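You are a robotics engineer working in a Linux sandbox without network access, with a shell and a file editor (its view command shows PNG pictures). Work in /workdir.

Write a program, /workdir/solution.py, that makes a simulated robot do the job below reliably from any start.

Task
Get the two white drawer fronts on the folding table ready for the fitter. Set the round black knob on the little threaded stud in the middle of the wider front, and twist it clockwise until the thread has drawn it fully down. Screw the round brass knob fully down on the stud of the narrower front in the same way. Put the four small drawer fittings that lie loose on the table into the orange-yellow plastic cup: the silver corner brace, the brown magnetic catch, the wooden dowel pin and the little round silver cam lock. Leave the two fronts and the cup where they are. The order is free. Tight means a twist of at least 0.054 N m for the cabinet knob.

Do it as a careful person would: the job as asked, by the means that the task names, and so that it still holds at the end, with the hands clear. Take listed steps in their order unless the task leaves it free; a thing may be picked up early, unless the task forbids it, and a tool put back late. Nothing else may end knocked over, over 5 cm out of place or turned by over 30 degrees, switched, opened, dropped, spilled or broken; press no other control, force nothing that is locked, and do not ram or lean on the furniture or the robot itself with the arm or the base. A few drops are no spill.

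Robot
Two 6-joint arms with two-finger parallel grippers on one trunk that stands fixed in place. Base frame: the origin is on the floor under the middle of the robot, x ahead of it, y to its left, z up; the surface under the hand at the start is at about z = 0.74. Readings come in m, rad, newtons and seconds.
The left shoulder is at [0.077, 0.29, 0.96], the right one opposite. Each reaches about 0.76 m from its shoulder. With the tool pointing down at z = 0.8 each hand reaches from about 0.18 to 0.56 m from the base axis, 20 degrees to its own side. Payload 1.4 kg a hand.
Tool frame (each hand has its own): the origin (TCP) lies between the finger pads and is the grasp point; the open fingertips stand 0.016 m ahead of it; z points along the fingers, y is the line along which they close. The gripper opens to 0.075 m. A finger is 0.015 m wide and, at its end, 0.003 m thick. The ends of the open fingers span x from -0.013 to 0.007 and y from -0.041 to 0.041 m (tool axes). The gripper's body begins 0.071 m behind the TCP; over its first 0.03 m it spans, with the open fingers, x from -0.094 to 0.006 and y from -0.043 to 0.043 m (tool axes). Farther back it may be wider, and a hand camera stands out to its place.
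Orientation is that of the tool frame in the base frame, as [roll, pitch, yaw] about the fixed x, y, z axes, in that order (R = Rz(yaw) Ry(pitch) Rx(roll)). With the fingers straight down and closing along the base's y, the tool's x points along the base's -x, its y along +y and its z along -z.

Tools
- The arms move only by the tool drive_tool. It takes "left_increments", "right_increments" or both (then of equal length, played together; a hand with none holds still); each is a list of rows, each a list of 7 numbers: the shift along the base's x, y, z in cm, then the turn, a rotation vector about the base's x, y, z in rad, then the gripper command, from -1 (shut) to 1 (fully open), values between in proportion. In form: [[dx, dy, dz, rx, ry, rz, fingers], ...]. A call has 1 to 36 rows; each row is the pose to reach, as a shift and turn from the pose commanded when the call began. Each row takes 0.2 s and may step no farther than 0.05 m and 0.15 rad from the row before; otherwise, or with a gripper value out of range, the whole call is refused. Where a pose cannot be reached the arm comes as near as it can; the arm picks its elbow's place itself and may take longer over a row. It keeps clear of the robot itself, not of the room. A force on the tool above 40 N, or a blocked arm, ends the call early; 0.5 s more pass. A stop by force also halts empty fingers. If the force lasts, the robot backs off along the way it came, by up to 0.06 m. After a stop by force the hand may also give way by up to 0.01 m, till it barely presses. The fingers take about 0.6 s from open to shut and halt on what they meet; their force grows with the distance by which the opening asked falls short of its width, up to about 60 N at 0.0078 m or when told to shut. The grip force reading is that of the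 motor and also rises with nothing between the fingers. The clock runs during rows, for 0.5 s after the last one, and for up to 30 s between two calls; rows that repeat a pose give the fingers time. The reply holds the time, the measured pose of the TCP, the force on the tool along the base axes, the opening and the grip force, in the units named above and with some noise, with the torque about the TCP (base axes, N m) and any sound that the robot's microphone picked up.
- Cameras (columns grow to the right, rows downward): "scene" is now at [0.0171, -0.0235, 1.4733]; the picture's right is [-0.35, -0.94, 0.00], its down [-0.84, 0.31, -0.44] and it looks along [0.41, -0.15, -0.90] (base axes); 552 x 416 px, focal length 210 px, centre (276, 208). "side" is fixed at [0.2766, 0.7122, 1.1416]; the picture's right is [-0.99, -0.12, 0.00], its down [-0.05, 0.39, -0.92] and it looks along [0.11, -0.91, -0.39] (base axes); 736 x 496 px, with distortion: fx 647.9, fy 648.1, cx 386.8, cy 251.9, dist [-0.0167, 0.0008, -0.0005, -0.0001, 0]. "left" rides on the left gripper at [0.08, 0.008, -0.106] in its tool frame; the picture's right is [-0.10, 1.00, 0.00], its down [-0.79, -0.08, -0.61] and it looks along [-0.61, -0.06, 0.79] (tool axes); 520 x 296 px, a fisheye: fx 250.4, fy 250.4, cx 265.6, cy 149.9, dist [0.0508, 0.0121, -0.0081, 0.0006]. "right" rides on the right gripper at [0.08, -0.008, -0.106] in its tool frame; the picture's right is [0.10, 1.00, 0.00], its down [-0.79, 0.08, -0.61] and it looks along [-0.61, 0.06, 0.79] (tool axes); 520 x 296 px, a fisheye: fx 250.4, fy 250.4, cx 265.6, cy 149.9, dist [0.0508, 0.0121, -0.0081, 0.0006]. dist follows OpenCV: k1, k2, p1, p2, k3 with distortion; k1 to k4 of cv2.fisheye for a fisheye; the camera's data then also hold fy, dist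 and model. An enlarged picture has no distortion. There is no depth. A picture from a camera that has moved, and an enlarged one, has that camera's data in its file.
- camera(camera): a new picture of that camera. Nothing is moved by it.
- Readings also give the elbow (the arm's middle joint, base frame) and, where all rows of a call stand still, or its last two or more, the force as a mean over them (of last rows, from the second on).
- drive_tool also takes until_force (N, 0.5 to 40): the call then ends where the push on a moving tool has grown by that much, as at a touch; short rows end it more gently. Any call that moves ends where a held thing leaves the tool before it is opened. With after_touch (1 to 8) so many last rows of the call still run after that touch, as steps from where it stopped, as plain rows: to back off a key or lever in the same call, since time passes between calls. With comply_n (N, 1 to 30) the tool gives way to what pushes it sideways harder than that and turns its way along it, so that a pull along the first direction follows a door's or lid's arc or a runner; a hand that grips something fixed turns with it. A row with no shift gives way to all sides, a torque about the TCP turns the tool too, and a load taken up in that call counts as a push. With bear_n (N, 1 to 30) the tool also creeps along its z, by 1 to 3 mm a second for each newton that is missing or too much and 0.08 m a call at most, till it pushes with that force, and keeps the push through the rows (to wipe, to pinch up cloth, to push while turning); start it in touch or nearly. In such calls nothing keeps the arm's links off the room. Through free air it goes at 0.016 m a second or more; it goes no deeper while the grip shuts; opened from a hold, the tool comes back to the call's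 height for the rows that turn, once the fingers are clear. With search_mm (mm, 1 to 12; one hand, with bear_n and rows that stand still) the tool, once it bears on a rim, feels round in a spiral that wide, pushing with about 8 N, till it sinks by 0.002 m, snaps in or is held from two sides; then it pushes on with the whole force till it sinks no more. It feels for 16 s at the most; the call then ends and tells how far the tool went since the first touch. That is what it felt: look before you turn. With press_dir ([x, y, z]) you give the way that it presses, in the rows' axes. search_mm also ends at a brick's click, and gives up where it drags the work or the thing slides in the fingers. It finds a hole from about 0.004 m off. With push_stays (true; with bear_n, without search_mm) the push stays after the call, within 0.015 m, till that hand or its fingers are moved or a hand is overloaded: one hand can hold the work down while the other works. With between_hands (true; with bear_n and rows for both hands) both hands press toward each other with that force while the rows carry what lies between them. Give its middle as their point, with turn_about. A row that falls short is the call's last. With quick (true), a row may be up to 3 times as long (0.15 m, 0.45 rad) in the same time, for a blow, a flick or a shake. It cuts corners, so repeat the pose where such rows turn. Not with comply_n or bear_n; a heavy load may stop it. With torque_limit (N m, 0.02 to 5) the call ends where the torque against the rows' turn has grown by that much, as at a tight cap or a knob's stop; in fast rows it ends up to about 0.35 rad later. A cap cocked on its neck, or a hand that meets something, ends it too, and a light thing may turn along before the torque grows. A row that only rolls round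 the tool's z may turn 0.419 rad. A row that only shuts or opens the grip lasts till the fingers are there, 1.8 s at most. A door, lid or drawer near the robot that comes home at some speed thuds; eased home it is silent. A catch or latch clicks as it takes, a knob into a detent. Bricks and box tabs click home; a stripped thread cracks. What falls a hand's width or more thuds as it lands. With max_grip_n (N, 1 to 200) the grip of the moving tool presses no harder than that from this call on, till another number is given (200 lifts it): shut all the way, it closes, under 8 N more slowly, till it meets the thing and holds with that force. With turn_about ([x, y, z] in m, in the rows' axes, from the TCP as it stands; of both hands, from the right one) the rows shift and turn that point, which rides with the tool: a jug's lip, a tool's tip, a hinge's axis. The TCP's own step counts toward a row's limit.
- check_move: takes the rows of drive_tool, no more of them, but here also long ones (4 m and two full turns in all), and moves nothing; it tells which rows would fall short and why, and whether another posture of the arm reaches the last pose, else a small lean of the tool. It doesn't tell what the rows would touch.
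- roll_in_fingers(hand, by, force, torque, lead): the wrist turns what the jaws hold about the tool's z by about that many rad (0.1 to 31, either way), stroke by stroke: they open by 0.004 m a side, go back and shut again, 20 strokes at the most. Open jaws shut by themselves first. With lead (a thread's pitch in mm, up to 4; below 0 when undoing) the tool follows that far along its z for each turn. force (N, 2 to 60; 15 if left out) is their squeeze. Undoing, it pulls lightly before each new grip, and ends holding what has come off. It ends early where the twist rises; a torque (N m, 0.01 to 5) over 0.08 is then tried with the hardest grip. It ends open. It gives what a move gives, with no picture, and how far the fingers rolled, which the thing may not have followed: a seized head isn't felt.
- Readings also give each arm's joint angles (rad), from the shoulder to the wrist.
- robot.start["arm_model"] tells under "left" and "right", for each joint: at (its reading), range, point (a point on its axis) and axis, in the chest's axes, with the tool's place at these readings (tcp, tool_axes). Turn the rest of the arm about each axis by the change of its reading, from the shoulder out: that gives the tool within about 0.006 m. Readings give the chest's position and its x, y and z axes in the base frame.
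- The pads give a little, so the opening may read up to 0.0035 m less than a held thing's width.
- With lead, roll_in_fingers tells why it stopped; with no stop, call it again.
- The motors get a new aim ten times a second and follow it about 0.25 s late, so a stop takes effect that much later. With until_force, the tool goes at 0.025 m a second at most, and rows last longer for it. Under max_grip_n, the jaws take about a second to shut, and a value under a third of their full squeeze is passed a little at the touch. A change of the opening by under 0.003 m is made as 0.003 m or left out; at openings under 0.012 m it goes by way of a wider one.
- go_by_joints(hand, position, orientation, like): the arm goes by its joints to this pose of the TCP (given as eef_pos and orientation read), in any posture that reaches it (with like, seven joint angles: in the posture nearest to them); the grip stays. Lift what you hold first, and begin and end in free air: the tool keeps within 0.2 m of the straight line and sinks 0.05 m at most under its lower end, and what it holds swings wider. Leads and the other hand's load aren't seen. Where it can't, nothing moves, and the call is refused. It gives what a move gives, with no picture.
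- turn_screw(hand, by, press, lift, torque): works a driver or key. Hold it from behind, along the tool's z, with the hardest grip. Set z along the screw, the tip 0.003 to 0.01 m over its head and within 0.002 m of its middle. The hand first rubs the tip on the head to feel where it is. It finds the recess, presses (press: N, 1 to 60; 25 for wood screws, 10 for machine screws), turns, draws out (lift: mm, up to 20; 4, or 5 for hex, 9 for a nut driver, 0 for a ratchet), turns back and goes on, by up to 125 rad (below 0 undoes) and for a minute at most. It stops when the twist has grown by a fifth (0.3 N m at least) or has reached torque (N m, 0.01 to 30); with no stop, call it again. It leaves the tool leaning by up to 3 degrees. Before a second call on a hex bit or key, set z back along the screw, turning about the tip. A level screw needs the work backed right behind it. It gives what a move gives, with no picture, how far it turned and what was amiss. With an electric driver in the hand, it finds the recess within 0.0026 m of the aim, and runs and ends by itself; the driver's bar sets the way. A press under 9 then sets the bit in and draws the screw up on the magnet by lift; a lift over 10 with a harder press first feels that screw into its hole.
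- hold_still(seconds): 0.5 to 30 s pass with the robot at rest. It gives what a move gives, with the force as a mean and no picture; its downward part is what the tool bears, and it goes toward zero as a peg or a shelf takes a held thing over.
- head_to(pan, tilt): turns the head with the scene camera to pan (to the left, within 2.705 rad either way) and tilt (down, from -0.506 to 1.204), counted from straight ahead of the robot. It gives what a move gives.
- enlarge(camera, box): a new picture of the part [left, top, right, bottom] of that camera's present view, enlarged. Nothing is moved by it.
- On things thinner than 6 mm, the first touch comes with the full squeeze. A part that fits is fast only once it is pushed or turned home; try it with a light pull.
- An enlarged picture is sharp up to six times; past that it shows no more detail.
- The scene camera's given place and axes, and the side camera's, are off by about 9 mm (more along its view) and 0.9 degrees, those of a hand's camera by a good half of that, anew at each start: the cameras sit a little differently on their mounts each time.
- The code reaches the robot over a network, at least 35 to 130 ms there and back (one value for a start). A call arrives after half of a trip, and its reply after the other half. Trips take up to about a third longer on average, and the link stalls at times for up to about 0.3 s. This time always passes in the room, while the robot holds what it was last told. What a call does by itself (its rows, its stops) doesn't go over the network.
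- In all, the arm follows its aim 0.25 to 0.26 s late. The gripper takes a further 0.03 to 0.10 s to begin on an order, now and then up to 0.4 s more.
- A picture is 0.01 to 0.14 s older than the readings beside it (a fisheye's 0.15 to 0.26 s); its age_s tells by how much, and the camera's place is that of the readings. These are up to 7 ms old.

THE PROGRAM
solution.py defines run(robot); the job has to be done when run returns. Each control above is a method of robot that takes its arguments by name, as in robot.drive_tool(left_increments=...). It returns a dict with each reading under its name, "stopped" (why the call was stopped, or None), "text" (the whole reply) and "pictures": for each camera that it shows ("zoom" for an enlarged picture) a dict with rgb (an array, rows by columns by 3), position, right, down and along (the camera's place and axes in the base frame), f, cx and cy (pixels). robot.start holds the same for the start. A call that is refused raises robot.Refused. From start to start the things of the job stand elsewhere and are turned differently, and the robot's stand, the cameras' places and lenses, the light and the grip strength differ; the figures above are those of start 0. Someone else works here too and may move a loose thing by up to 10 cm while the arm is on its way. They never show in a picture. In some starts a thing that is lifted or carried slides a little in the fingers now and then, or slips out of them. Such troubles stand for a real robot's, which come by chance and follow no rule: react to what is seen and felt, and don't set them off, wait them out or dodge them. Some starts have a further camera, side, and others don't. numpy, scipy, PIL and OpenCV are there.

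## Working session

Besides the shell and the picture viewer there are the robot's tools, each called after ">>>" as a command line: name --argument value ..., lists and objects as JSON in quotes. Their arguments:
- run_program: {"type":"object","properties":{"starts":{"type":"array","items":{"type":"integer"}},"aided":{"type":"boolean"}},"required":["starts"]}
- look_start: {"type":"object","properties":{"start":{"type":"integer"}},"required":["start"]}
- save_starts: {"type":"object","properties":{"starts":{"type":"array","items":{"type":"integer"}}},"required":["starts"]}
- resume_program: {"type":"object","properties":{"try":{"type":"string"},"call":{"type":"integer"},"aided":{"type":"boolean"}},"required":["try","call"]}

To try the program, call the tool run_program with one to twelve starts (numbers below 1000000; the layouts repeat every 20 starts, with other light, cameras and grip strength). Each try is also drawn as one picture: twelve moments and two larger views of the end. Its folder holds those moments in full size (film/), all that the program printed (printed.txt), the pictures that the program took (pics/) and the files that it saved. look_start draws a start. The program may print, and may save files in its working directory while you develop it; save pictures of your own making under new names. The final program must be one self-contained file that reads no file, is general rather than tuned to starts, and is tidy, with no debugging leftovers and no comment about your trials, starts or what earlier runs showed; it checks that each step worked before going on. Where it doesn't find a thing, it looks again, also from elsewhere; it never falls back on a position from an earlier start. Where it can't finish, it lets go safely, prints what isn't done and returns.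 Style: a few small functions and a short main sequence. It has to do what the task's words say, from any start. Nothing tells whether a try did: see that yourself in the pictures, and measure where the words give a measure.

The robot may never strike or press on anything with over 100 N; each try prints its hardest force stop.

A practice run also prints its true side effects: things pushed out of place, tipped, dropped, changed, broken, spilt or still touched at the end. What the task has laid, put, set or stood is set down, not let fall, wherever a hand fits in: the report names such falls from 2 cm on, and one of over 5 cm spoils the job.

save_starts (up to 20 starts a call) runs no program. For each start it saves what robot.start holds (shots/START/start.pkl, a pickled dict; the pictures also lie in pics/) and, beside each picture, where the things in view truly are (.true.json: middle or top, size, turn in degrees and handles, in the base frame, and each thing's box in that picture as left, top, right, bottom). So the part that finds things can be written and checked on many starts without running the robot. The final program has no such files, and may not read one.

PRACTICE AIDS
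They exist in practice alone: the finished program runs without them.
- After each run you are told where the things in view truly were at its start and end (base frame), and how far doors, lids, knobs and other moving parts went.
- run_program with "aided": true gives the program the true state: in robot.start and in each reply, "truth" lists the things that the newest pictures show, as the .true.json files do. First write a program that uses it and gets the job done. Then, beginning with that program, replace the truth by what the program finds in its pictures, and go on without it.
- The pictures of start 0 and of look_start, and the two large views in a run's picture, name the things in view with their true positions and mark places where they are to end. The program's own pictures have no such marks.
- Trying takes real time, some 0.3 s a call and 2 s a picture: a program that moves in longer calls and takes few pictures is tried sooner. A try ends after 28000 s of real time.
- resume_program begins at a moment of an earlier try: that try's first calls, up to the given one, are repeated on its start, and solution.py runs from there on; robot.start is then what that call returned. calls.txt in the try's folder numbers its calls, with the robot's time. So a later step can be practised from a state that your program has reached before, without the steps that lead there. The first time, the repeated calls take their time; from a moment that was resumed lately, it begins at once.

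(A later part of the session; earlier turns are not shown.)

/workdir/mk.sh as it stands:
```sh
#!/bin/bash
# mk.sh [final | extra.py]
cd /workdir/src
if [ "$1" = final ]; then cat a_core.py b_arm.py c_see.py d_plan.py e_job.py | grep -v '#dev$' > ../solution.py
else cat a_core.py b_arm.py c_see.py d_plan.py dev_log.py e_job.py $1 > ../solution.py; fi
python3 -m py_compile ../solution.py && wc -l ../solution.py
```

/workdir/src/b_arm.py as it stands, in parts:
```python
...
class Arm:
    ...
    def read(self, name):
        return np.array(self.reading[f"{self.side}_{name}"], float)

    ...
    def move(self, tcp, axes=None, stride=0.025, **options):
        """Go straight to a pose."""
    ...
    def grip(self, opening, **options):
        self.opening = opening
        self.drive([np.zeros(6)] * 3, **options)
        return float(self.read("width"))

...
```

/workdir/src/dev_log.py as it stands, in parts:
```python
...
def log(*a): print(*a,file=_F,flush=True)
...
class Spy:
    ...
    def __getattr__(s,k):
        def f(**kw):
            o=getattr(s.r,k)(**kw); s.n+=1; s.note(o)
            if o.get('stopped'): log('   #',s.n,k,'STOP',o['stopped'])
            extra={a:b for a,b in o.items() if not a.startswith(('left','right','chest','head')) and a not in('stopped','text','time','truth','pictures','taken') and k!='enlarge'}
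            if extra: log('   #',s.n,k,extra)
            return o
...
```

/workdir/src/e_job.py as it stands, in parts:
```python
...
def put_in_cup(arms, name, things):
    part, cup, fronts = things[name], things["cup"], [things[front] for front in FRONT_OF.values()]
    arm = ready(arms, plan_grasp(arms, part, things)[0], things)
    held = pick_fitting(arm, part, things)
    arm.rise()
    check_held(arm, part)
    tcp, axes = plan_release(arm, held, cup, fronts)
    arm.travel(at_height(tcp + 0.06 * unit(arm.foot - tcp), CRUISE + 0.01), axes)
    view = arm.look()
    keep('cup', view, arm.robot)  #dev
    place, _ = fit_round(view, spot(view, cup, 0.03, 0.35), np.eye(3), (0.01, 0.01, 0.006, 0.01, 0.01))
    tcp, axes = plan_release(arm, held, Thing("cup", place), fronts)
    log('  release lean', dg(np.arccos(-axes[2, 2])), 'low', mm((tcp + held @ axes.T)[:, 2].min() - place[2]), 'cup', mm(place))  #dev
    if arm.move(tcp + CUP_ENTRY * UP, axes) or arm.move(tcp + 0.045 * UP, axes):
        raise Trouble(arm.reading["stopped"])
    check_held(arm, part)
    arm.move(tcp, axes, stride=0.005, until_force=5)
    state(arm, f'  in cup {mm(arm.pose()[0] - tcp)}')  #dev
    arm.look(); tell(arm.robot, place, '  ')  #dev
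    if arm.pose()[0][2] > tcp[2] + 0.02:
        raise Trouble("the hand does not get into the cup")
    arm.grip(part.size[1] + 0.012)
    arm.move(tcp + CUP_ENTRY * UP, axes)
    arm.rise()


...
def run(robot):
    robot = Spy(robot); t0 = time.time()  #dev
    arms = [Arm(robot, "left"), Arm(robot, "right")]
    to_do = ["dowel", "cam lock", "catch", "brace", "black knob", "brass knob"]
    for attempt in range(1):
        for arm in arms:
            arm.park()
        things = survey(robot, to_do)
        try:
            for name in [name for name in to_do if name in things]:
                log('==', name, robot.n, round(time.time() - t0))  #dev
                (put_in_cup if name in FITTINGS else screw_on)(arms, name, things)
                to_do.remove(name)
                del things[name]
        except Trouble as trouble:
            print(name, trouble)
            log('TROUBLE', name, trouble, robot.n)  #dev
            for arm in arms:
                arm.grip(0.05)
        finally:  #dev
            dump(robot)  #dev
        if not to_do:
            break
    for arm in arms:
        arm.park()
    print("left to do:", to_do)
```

```bash
cd /workdir; cat runs/007_start0/dev.txt; echo; cat runs/007_start11/dev.txt; echo; tail -n 22 runs/007_start16/dev.txt;  tail -n 8 runs/007_start4/dev.txt; ls runs/007_start0/pics runs/007_start0/film; tail -12 runs/007_start0/calls.txt | cut -c1-300
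```

```text
fronts [(0.9, array([ 0.3977, -0.1398,  0.74  ]), np.float64(89.0)), (0.91, array([0.3934, 0.1568, 0.74  ]), np.float64(90.0))]
  found cup 0.83 [556.2  -8.2] 0.0
  found black knob 0.73 [265.2 -97.8] 0.0
  found brass knob 0.82 [265.9  82. ] 0.0
  found catch 0.54 [ 547.2 -128.1] 3.0
  found dowel 0.87 [526.4 111.6] 0.0
  found cam lock 0.81 [527.6 182.1] 0.0
  found brace 0.67 [ 534.8 -197.9] 0.0
== dowel 8 105
   learn [3.8 1.4 0.2] [ 2.1 -0.5 -1.7] rest [ 0.  -0.2  0.1] [ 0.  0. -0.]
mount left [-7.4  1.6  3.3]
   learn [-5.6 -0.2  2.1] [ 0.3  0.  -0.1] rest [-0. -0. -0.] [ 0. -0.  0.]
   learn [ 0.   4.2 -2.2] [-0.8  0.3  0.2] rest [-0.3  1.  -0.6] [-0.1  0.   0.2]
   learn [-3.7 -1.1  0.2] [ 0.4 -0.1 -0.1] rest [-2.  -0.9  0.1] [ 0.2  0.  -0.1]
   learn [-0.3 -1.7  0.5] [ 0.2 -0.2 -0.1] rest [-0.2 -1.3  0.4] [ 0.1 -0.1 -0. ]
   spot dowel [(0.83, array([1.6, 1.5]), np.float64(0.0))]
   spot dowel [(0.79, array([-2.6,  0.3]), np.float64(0.0))]
  down 1.0 2.3 # 32 t 75.1 tcp [523.7 112.3 759.1] z [10.2 -0.2] j6 0.398 F [ 4.4 -1.9  3.6] T [ 0.13 -0.12  0.07] w 0.0349 0.0
  touch 2.3 lean 10.0 off [-2.5  1.2  0. ]
  gripped # 33 t 77.7 tcp [523.4 112.5 759. ] z [10.1 -0.2] j6 0.396 F [-5.5  2.5  1.9] T [ 0.01 -0.06  0.02] w 0.0079 43.1
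   spot cup [(0.57, array([ 5. , -5.9]), np.float64(0.0))]
   round cup [-4.9  3.9  4.1] [0.5 0.7] 0.7
  release lean 28.0 low 6.0 cup [555.7  -9.8 744.1]
   # 39 drive_tool STOP stopped in row 2 (left hand): the force on the tool changed by as much as was asked; the commanded pose now lies on the row's line, as far along as the tool got
   # 39 drive_tool {'stopped in row 2 (left hand)': "the force on the tool changed by as much as was asked; the commanded pose now lies on the row's line, as far along as the tool got"}
  in cup [-1.   1.3 40.9] # 39 t 91.3 tcp [549.4  -5.2 812.3] z [ 22.3 -13.9] j6 0.033 F [ 3.6 -2.1 -0.9] T [ 0.03 -0.02  0.  ] w 0.0079 43.1
   # 40 [('parts ', [0.56, -0.01, 0.77], 0.0, 0, 0.74), ('dowel ', [0.559, -0.007, 0.797], -31.0, 17, 0.786)]
TROUBLE dowel the hand does not get into the cup 40

fronts [(0.88, array([ 0.52 , -0.115,  0.74 ]), np.float64(90.0)), (0.9, array([0.5112, 0.1877, 0.74  ]), np.float64(90.0))]
  found cup 0.8 [661.7  36.2] 0.0
  found black knob 0.79 [369.4 -53.1] 0.0
  found brass knob 0.82 [370.2 126.1] 0.0
  found catch 0.65 [641.3 -84.2] 3.0
  found dowel 0.8 [632.1 155.7] 0.0
  found cam lock 0.81 [632.6 226.3] 6.0
  found brace 0.64 [ 642.3 -154.5] 0.0
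== dowel 8 106
   learn [4.1 2.1 5.1] [ 0.6  3.7 -0.6] rest [ 0.1 -0.2  0.1] [0.  0.1 0. ]
mount left [-1.1  0.3 -0.4]
TROUBLE dowel the front's edges are not where they were 15

== dowel 8 112
   learn [-18.6 -10.7  -5.6] [-2.5 -4.1  0. ] rest [-0.3  0.2 -0.4] [-0.1 -0.1 -0. ]
mount left [0.3 2.7 3.4]
   learn [-3.4 -1.4  2.2] [-0.1 -0.3 -0.4] rest [-0. -0.  0.] [-0. -0. -0.]
   learn [ 0.4  2.3 -1.6] [-0.5  0.2  0.4] rest [ 0.3  0.3 -0.2] [-0.1  0.1  0.2]
   learn [-2.4 -1.9  2.1] [0.4 0.  0. ] rest [-1.6 -1.3  1.1] [0.2 0.1 0. ]
   learn [ 3.2 -2.9  3.8] [0.5 0.9 0.2] rest [ 3.1 -2.5  3.6] [0.4 0.9 0.2]
   spot dowel [(0.64, array([1.8, 2.4]), np.float64(0.0))]
   spot dowel [(0.6, array([ 3.9, -1.7]), np.float64(0.0))]
  down 1.0 4.0 # 31 t 79.7 tcp [473.2   1.2 761. ] z [15.  -0.1] j6 0.574 F [-3.1  0.9  3.7] T [-0.08 -0.12  0.  ] w 0.035 0.0
  touch 4.0 lean 15.0 off [-4.1  1.2  0. ]
  down 1.0 0.3 # 33 t 82.0 tcp [470.2   2.7 761.3] z [15.1  0. ] j6 0.578 F [ 5.4 -3.8 -0.7] T [-0.05 -0.05 -0.04] w 0.035 0.0
  down 4.0 -0.2 # 34 t 83.4 tcp [469.    2.9 760.7] z [15.  -0.1] j6 0.579 F [-6.3  4.6  1.4] T [0.02 0.01 0.04] w 0.035 0.0
  gripped # 35 t 86.0 tcp [469.5   2.9 760.9] z [14.8 -0.2] j6 0.579 F [-4.3  1.7  2.4] T [-0.02 -0.15 -0.02] w 0.008 37.8
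   spot cup [(0.66, array([ 8.1, -8.3]), np.float64(0.0))]
   round cup [-5.6  4.3  4.4] [0.2 0.2] 0.75
  release lean 40.0 low 6.0 cup [ 500.8 -121.4  744.4]
   # 41 drive_tool STOP stopped in row 3 (left hand): the force on the tool changed by as much as was asked; the commanded pose now lies on the row's line, as far along as the tool got
   # 41 drive_tool {'stopped in row 3 (left hand)': "the force on the tool changed by as much as was asked; the commanded pose now lies on the row's line, as far along as the tool got"}
  in cup [-2.1  2.9 32.2] # 41 t 101.0 tcp [ 499.7 -119.7  804.9] z [ 25.8 -24.8] j6 -0.028 F [ 6.9 -5.2 -2.1] T [0.05 0.05 0.05] w 0.008 38.1
   # 42 [('parts ', [0.51, -0.11, 0.77], 0.0, 0, 0.74), ('dowel ', [0.513, -0.115, 0.788], -43.0, 23, 0.776)]
TROUBLE dowel the hand does not get into the cup 42
   spot cup [(0.66, array([4.3, 0.4]), np.float64(0.0))]
   round cup [-5.4 -1.1  5. ] [-0.4  0.8] 0.73
  release lean 24.0 low 6.0 cup [ 609.7 -103.   745. ]
   # 41 drive_tool STOP stopped in row 2 (right hand): the force on the tool changed by as much as was asked; the commanded pose now lies on the row's line, as far along as the tool got
   # 41 drive_tool {'stopped in row 2 (right hand)': "the force on the tool changed by as much as was asked; the commanded pose now lies on the row's line, as far along as the tool got"}
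  in cup [ 1.9  0.7 43.4] # 41 t 98.6 tcp [ 607.6 -103.7  815.7] z [22.3  7.9] j6 0.086 F [-1.3 -0.8 -0.2] T [0.   0.02 0.02] w 0.0079 39.4
   # 42 [('parts ', [0.61, -0.11, 0.77], 0.0, 0, 0.74), ('dowel ', [0.61, -0.11, 0.794], 19.0, 10, 0.785)]
TROUBLE dowel the hand does not get into the cup 42
runs/007_start0/film:
00_0s.png
01_6s.png
02_40s.png
03_45s.png
04_51s.png
05_56s.png
06_68s.png
07_75s.png
08_84s.png
09_90s.png
10_102s.png
11_102s.png

runs/007_start0/pics:
000_left.json
000_left.png
000_right.json
000_right.png
000_scene.json
000_scene.png
000_side.json
000_side.png
005_zoom.json
005_zoom.png
006_zoom.json
006_zoom.png
008_zoom.json
008_zoom.png
009_zoom.json
009_zoom.png
010_zoom.json
010_zoom.png
014_zoom.json
014_zoom.png
017_zoom.json
017_zoom.png
019_zoom.json
019_zoom.png
022_zoom.json
022_zoom.png
024_zoom.json
024_zoom.png
027_zoom.json
027_zoom.png
030_zoom.json
030_zoom.png
033_zoom.json
033_zoom.png
046_zoom.json
046_zoom.png
051_zoom.json
051_zoom.png
33 77.7 s drive_tool
34 79.6 s drive_tool
35 84.2 s drive_tool
36 84.3 s enlarge
37 89.1 s drive_tool
38 90.3 s drive_tool
39 91.3 s drive_tool
40 91.4 s enlarge
41 92.8 s drive_tool
42 94.2 s drive_tool
43 95.6 s drive_tool
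44 101.6 s drive_tool
```

```bash
cd /workdir; python3 - <<'E'
p='src/e_job.py'; s=open(p).read()
s=s.replace("""    arm.move(tcp, axes, stride=0.005, until_force=5)
""","""    arm.move(tcp, axes, stride=0.008)
""")
s=s.replace("for attempt in range(1):","for attempt in range(2):")
s=s.replace("""            for arm in arms:
                arm.grip(0.05)
""","""            for arm in arms:
                arm.grip(0.05)
            if 'edges' not in str(trouble) and 'not where' not in str(trouble): break  #dev
""")
open(p,'w').write(s)
p='src/dev_log.py'; s=open(p).read()
s=s.replace("not in('stopped','text','time','truth','pictures','taken') and k!='enlarge'}","not in('stopped','text','time','truth','pictures','taken') and k!='enlarge' and not a.startswith('stopped')}")
s=s.replace("log('   #',s.n,k,'STOP',o['stopped'])","log('   #',s.n,k,'STOP',o['stopped'][:110])")
open(p,'w').write(s)
E
./mk.sh
```

```text
984 ../solution.py
```

>>> run_program --starts '[0,11,4,16]' --aided true

```text
start 0: the program ran to its end; ended at 267 s after 117 calls; force stops 0; side effects: none; picture: runs/008_start0/film.png
truly, at the start (base frame, m): deep drawer front middle [0.41, -0.16, 0.749], turned 90.0 degrees; small drawer front middle [0.4, 0.14, 0.749], turned 90.0 degrees; corner brace middle [0.54, -0.2, 0.746], turned 0.0 degrees; parts cup middle [0.56, -0.01, 0.77], turned 0.0 degrees; magnetic catch middle [0.54, -0.13, 0.746], turned 0.0 degrees; dowel pin middle [0.53, 0.11, 0.745], turned 0.0 degrees; cam lock middle [0.53, 0.18, 0.746], turned 0.0 degrees; cabinet knob middle [0.27, 0.08, 0.754], turned 0.0 degrees; cabinet knob middle [0.27, -0.1, 0.754], turned 0.0 degrees
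truly, at the end (base frame, m): deep drawer front middle [0.41, -0.16, 0.749], turned 90.0 degrees; small drawer front middle [0.4, 0.14, 0.749], turned 90.0 degrees; corner brace middle [0.54, -0.061, 0.75], turned 28.0 degrees; parts cup middle [0.553, -0.054, 0.77], turned 3.0 degrees; magnetic catch middle [0.54, -0.13, 0.746], turned 0.0 degrees; dowel pin middle [0.569, -0.058, 0.749], turned -55.0 degrees; cam lock middle [0.58, -0.054, 0.751], turned -49.0 degrees; sash brush middle [0.491, -0.7, 0.748], turned 0.0 degrees; cabinet knob middle [0.27, -0.1, 0.754], turned 0.0 degrees; cabinet knob middle [0.27, 0.08, 0.754], turned 0.0 degrees; claw hammer middle [0.62, -0.416, 0.754], turned 12.0 degrees
truly, parts that move: left nail slides from 0 (shut) to 26 (open) mm: 0 at the start, 0 to 0 on the way, 0 at the end; heat pump remote power button slides from 0 (shut) to 3 (open) mm: -0 at the start, -0 to -0 on the way, -0 at the end; heat pump remote warmer button slides from 0 (shut) to 3 (open) mm: -0 at the start, -0 to -0 on the way, -0 at the end; heat pump remote cooler button slides from 0 (shut) to 3 (open) mm: -0 at the start, -0 to -0 on the way, -0 at the end
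dowel the dowel is not where it was
brace the hand does not get into the cup
left to do: ['catch', 'brace', 'black knob', 'brass knob']

start 11: the program ran to its end; ended at 124 s after 60 calls; force stops 0; side effects: none; picture: runs/008_start11/film.png
truly, at the start (base frame, m): deep drawer front middle [0.51, -0.11, 0.749], turned 90.0 degrees; small drawer front middle [0.5, 0.19, 0.749], turned 90.0 degrees; corner brace middle [0.64, -0.15, 0.746], turned 0.0 degrees; parts cup middle [0.66, 0.04, 0.77], turned 0.0 degrees; magnetic catch middle [0.64, -0.08, 0.746], turned 0.0 degrees; dowel pin middle [0.63, 0.16, 0.745], turned 0.0 degrees; cam lock middle [0.63, 0.23, 0.746], turned 0.0 degrees; cabinet knob middle [0.37, 0.13, 0.754], turned 0.0 degrees; cabinet knob middle [0.37, -0.05, 0.754], turned 0.0 degrees
truly, at the end (base frame, m): deep drawer front middle [0.51, -0.11, 0.749], turned 90.0 degrees; small drawer front middle [0.5, 0.19, 0.749], turned 90.0 degrees; corner brace middle [0.64, -0.15, 0.746], turned 0.0 degrees; parts cup middle [0.66, 0.04, 0.77], turned 0.0 degrees; magnetic catch middle [0.64, -0.08, 0.746], turned 0.0 degrees; dowel pin middle [0.662, 0.034, 0.749], turned -24.0 degrees; cam lock middle [0.63, 0.23, 0.746], turned 0.0 degrees; cabinet knob middle [0.37, 0.13, 0.754], turned 0.0 degrees
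truly, parts that move: left nail slides from 0 (shut) to 26 (open) mm: 0 at the start, 0 to 0 on the way, 0 at the end; heat pump remote power button slides from 0 (shut) to 3 (open) mm: -0 at the start, -0 to -0 on the way, -0 at the end
cam lock the cam lock is not in the fingers
left to do: ['cam lock', 'catch', 'brace', 'black knob', 'brass knob']

start 4: the program ran to its end; ended at 741 s after 351 calls; force stops 0; side effects: none; picture: runs/008_start4/film.png
truly, at the start (base frame, m): deep drawer front middle [0.46, -0.26, 0.749], turned 90.0 degrees; small drawer front middle [0.45, 0.04, 0.749], turned 90.0 degrees; corner brace middle [0.59, -0.3, 0.746], turned 0.0 degrees; parts cup middle [0.61, -0.11, 0.77], turned 0.0 degrees; magnetic catch middle [0.59, -0.23, 0.746], turned 0.0 degrees; dowel pin middle [0.58, 0.01, 0.745], turned 0.0 degrees; cam lock middle [0.58, 0.08, 0.746], turned 0.0 degrees; cabinet knob middle [0.32, -0.02, 0.754], turned 0.0 degrees; cabinet knob middle [0.32, -0.2, 0.754], turned 0.0 degrees
truly, at the end (base frame, m): deep drawer front middle [0.459, -0.259, 0.749], turned 90.0 degrees; small drawer front middle [0.442, 0.048, 0.749], turned 35.0 degrees; corner brace middle [0.619, -0.111, 0.75], turned -13.0 degrees; parts cup middle [0.61, -0.112, 0.77], turned 0.0 degrees; magnetic catch middle [0.59, -0.23, 0.746], turned 0.0 degrees; dowel pin middle [0.605, -0.09, 0.748], turned 2.0 degrees; cam lock middle [0.609, -0.128, 0.752], turned 13.0 degrees; cabinet knob middle [0.459, -0.259, 0.774], turned 82.0 degrees
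truly, parts that move: middle nail slides from 0 (shut) to 26 (open) mm: 0 at the start, 0 to 0 on the way, 0 at the end; heat pump remote power button slides from 0 (shut) to 3 (open) mm: -0 at the start, -0 to -0 on the way, -0 at the end; heat pump remote warmer button slides from 0 (shut) to 3 (open) mm: -0 at the start, -0 to -0 on the way, -0 at the end; left nail slides from 0 (shut) to 26 (open) mm: 0 at the start, 0 to 0 on the way, 0 at the end; right nail slides from 0 (shut) to 26 (open) mm: 0 at the start, 0 to 0 on the way, 0 at the end
brass knob the front's edges are not where they were
left to do: ['catch', 'brass knob']

start 16: the program ran to its end; ended at 536 s after 261 calls; force stops 0; side effects: none; picture: runs/008_start16/film.png
truly, at the start (base frame, m): deep drawer front middle [0.36, -0.26, 0.749], turned 90.0 degrees; small drawer front middle [0.35, 0.04, 0.749], turned 90.0 degrees; corner brace middle [0.49, -0.3, 0.746], turned 0.0 degrees; parts cup middle [0.51, -0.11, 0.77], turned 0.0 degrees; magnetic catch middle [0.49, -0.23, 0.746], turned 0.0 degrees; dowel pin middle [0.48, 0.01, 0.745], turned 0.0 degrees; cam lock middle [0.48, 0.08, 0.746], turned 0.0 degrees; cabinet knob middle [0.22, -0.02, 0.754], turned 0.0 degrees; cabinet knob middle [0.22, -0.2, 0.754], turned 0.0 degrees
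truly, at the end (base frame, m): deep drawer front middle [0.355, -0.255, 0.749], turned 87.0 degrees; small drawer front middle [0.35, 0.04, 0.749], turned 90.0 degrees; corner brace middle [0.519, -0.109, 0.757], turned 28.0 degrees; parts cup middle [0.51, -0.111, 0.77], turned 1.0 degrees; magnetic catch middle [0.49, -0.23, 0.746], turned 0.0 degrees; dowel pin middle [0.517, -0.126, 0.749], turned -51.0 degrees; cam lock middle [0.536, -0.125, 0.75], turned 19.0 degrees; cabinet knob middle [0.355, -0.255, 0.774], turned 70.0 degrees; claw hammer middle [0.57, -0.516, 0.754], turned 12.0 degrees; oak tread sample middle [0.6, 0.28, 0.75], turned 3.0 degrees; sash brush middle [0.441, -0.8, 0.748], turned 0.0 degrees
truly, parts that move: heat pump remote power button slides from 0 (shut) to 3 (open) mm: -0 at the start, -0 to -0 on the way, -0 at the end; heat pump remote warmer button slides from 0 (shut) to 3 (open) mm: -0 at the start, -0 to -0 on the way, -0 at the end; heat pump remote cooler button slides from 0 (shut) to 3 (open) mm: -0 at the start, -0 to -0 on the way, -0 at the end
brass knob the brass knob is not where it was
left to do: ['catch', 'brass knob']
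```

```bash
cd /workdir; cat runs/008_start0/dev.txt | cut -c1-200; echo; tail -n 14 runs/008_start11/dev.txt | cut -c1-200; ls runs/008_start0 runs/008_start0/film
```

```text
fronts [(0.9, array([ 0.3974, -0.1426,  0.74  ]), np.float64(90.0)), (0.91, array([0.3932, 0.1545, 0.74  ]), np.float64(90.0))]
  found cup 0.83 [555.5  -7.1] 0.0
  found black knob 0.78 [264.5 -96.7] 0.0
  found brass knob 0.84 [265.2  82.4] 0.0
  found dowel 0.8 [526.7 112.7] 3.0
  found cam lock 0.78 [526.9 183.2] 0.0
  found brace 0.68 [ 535.2 -196.9] 0.0
== dowel 8 114
   learn [2.7 2.6 0.1] [ 2.  -0.6 -1.6] rest [ 0.  -0.1  0.1] [ 0.  0. -0.]
mount left [-7.3  1.7  3.2]
   learn [-5.1  0.1  1.9] [ 0.2  0.1 -0.2] rest [-0. -0. -0.] [ 0. -0. -0.]
   learn [-0.6  4.1 -2. ] [-0.8  0.2  0.3] rest [-0.5  1.  -0.5] [-0.1 -0.   0.2]
   learn [-3.9 -1.8  0.3] [ 0.5 -0.1 -0. ] rest [-2.1 -1.4  0.3] [ 0.2  0.  -0.1]
   learn [-0.2 -1.9  0.6] [ 0.2 -0.2 -0. ] rest [-0.1 -1.5  0.5] [ 0.1 -0.1 -0. ]
   spot dowel [(0.79, array([-0.9,  1.3]), np.float64(0.0))]
   spot dowel [(0.33, array([ 18.4, -47. ]), np.float64(-3.0))]
TROUBLE dowel the dowel is not where it was 26
fronts [(0.9, array([ 0.3974, -0.1426,  0.74  ]), np.float64(90.0)), (0.9, array([0.3932, 0.1545, 0.74  ]), np.float64(90.0))]
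  found cup 0.83 [555.5  -7.3] 0.0
  found black knob 0.77 [264.5 -96.9] 0.0
  found brass knob 0.84 [265.2  82.2] 0.0
  found dowel 0.77 [548.8  66.3] 0.0
  found cam lock 0.77 [525.8 182.9] 0.0
  found brace 0.68 [ 534.1 -197. ] 0.0
== dowel 36 325
   spot dowel [(0.78, array([ 1.3, -2.3]), np.float64(0.0))]
   spot dowel [(0.8, array([-0.8, -0.1]), np.float64(0.0))]
  down 1.0 2.6 # 45 t 125.3 tcp [544.7  64.8 759.6] z [19.5  0.3] j6 0.475 F [-5.   2.1  2.7] T [-0.01 -0.08  0.04] w 0.0349 0.0
  touch 2.6 lean 20.0 off [-2.1 -0.6  0. ]
  gripped # 46 t 127.9 tcp [546.1  63.7 759.8] z [19.3 -0.2] j6 0.468 F [0.  0.3 3.3] T [0.04 0.06 0.06] w 0.0079 43.7
   spot cup [(0.5, array([ 13.7, -39.7]), np.float64(0.0))]
   round cup [-1.1  3.1  3. ] [ 0.3 -0. ] 0.9
  release lean 36.0 low 6.0 cup [568.1 -43.6 743. ]
  in cup [ 0.3 -0.4  1.9] # 52 t 142.2 tcp [569.1 -46.8 771.7] z [ 28.1 -18.6] j6 0.037 F [ 8.  -4.7 -0.8] T [ 0.07  0.06 -0.12] w 0.0079 43.3
   # 53 [('parts ', [0.572, -0.044, 0.77], 2.0, 0, 0.74), ('dowel ', [0.578, -0.048, 0.754], -34.0, 16, 0.744)]
== cam lock 56 504
   spot cam lock [(0.88, array([1.1, 1.1]), np.float64(0.0))]
   spot cam lock [(0.88, array([-0.6, -0. ]), np.float64(0.0))]
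  down 1.0 1.9 # 67 t 166.9 tcp [526.1 184.4 758.3] z [ 5.  -1.5] j6 0.031 F [-2.7 -0.1  1.8] T [ 0.07 -0.03 -0.01] w 0.041 0.1
  touch 1.9 lean 5.0 off [-2.5  0.4  0. ]
  gripped # 68 t 169.5 tcp [526.1 185.4 758.2] z [ 5.  -1.2] j6 0.03 F [ 5.4 -1.9  1.6] T [0.06 0.11 0.  ] w 0.0139 21.6
   spot cup [(0.51, array([ 13.9, -36.5]), np.float64(0.0))]
   round cup [-0.1  0.6  2. ] [-0.  -0.1] 0.89
  release lean 36.0 low 6.0 cup [569.5 -43.1 742. ]
  in cup [ 4.4 -2.6 10.1] # 74 t 184.7 tcp [582.  -48.9 775.9] z [ 28.8 -19.2] j6 0.028 F [-0.8  0.7  4.2] T [-0.02  0.14  0.01] w 0.0139 21.7
   # 75 [('parts ', [0.572, -0.044, 0.77], 2.0, 0, 0.74), ('dowel ', [0.582, -0.05, 0.749], -34.0, 0, 0.744), ('cam lo', [0.592, -0.051, 0.763], -19.0, 31, 0.753)]
== brace 78 651
   learn [-8.2 -2.1  8.1] [-0.9  3.2 -1. ] rest [0.  0.2 0.1] [-0.   0.1 -0. ]
mount right [ 4.5  1.5 -5.8]
   learn [ 9.1  0.1 -5.1] [ 0.2  0.2 -0.1] rest [0.1 0.  0. ] [-0.  0. -0.]
   learn [-1.9  3.2  0.5] [-0.4  0.1  0.4] rest [-0.8  1.7  0.1] [-0.2  0.   0.2]
   learn [-2.8 -0.3 -1.1] [-0.1  0.  -0.2] rest [-1.4 -0.1 -0.3] [-0.   0.1 -0.1]
   learn [-0.9 -0.4 -0.4] [-0.  -0.2 -0.1] rest [-0.5 -0.3 -0.2] [ 0.  -0.2 -0.1]
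   spot brace [(0.69, array([ 5.1, -3.6]), np.float64(0.0))]
   spot brace [(0.71, array([-2.9, -0.2]), np.float64(0.0))]
  down 1.0 -0.8 # 104 t 237.8 tcp [ 524.9 -201.3  755.2] z [ 0.2 -0. ] j6 0.182 F [2.  1.3 3.4] T [ 0.04 -0.01 -0.03] w 0.0419 0.1
  down 4.0 -1.0 # 105 t 239.0 tcp [ 524.4 -201.   755. ] z [-0.1  0.1] j6 0.183 F [-7.6 -1.5  2.6] T [-0.06 -0.08 -0.02] w 0.0419 0.1
  touch -1.0 lean 0.0 off [-0.5  0.2  0. ]
  gripped # 106 t 241.8 tcp [ 525.3 -201.1  755.1] z [0.2 0.1] j6 0.183 F [6.9 1.6 4.4] T [-0.09  0.1  -0.01] w 0.0155 21.9
   spot cup [(0.46, array([-12.4, -47. ]), np.float64(0.0))]
   round cup [ 12.3   4.  -22.2] [-1.9  1.7] 0.72
  release lean 16.0 low 6.0 cup [554.  -52.  717.9]
  in cup [ 9.5  5.1 21.5] # 112 t 256.4 tcp [551.4 -53.  762.6] z [16.2  8.1] j6 0.0 F [5.1 2.3 7.6] T [-0.09  0.04  0.02] w 0.0153 22.6
   # 113 [('corner', [0.566, -0.049, 0.757], 27.0, 19, 0.745), ('parts ', [0.574, -0.045, 0.77], 4.0, 0, 0.74), ('dowel ', [0.588, -0.05, 0.749], -34.0, 3, 0.743)]
TROUBLE brace the hand does not get into the cup 113

  gripped # 34 t 78.5 tcp [631.6 150.7 763.6] z [28.4  0.4] j6 0.258 F [ 0.7 -0.5  0.4] T [-0.03  0.02  0.  ] w 0.0079 40.2
   spot cup [(0.62, array([  7.6, -11.2]), np.float64(0.0))]
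   round cup [-8.4  4.8  4.8] [-0.8 -1.5] 0.83
  release lean 44.0 low 17.0 cup [660.7  29.3 744.8]
  in cup [-2.  -0.8 -4.3] # 40 t 89.9 tcp [657.9  25.  777.2] z [ 36.2 -16.3] j6 0.03 F [-6.   2.4  1.6] T [-0.05 -0.01 -0.04] w 0.0079 39.3
   # 41 [('parts ', [0.66, 0.04, 0.77], 0.0, 0, 0.74), ('dowel ', [0.662, 0.034, 0.758], -24.0, 14, 0.749)]
== cam lock 44 323
   spot cam lock [(0.89, array([10.5, -4.3]), np.float64(0.0))]
   spot cam lock [(0.47, array([-28.1,   3. ]), np.float64(0.0))]
  down 1.0 2.8 # 53 t 109.6 tcp [610.4 226.  759.9] z [19.5 -2.6] j6 0.007 F [-1.2 -0.4  1.6] T [0.06 0.09 0.05] w 0.041 0.1
  touch 2.8 lean 20.0 off [-3.8  0.3  0. ]
  down 1.0 1.1 # 55 t 111.7 tcp [608.3 224.7 761. ] z [19.8 -2.8] j6 0.012 F [ 7.6 -2.   0.1] T [ 0.01  0.1  -0.07] w 0.0407 0.1
  gripped # 56 t 114.7 tcp [607.  225.7 760.8] z [19.8 -2.6] j6 0.019 F [ 3.8 -0.7 -0.4] T [ 0.08 -0.06  0.05] w 0.0 42.2
TROUBLE cam lock the cam lock is not in the fingers 56
runs/008_start0:
calls.txt
data.pkl
dev.txt
film
film.png
pics
printed.txt
solution.py
start.pkl

runs/008_start0/film:
00_0s.png
01_18s.png
02_56s.png
03_68s.png
04_88s.png
05_121s.png
06_139s.png
07_167s.png
08_186s.png
09_210s.png
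10_249s.png
11_267s.png
```

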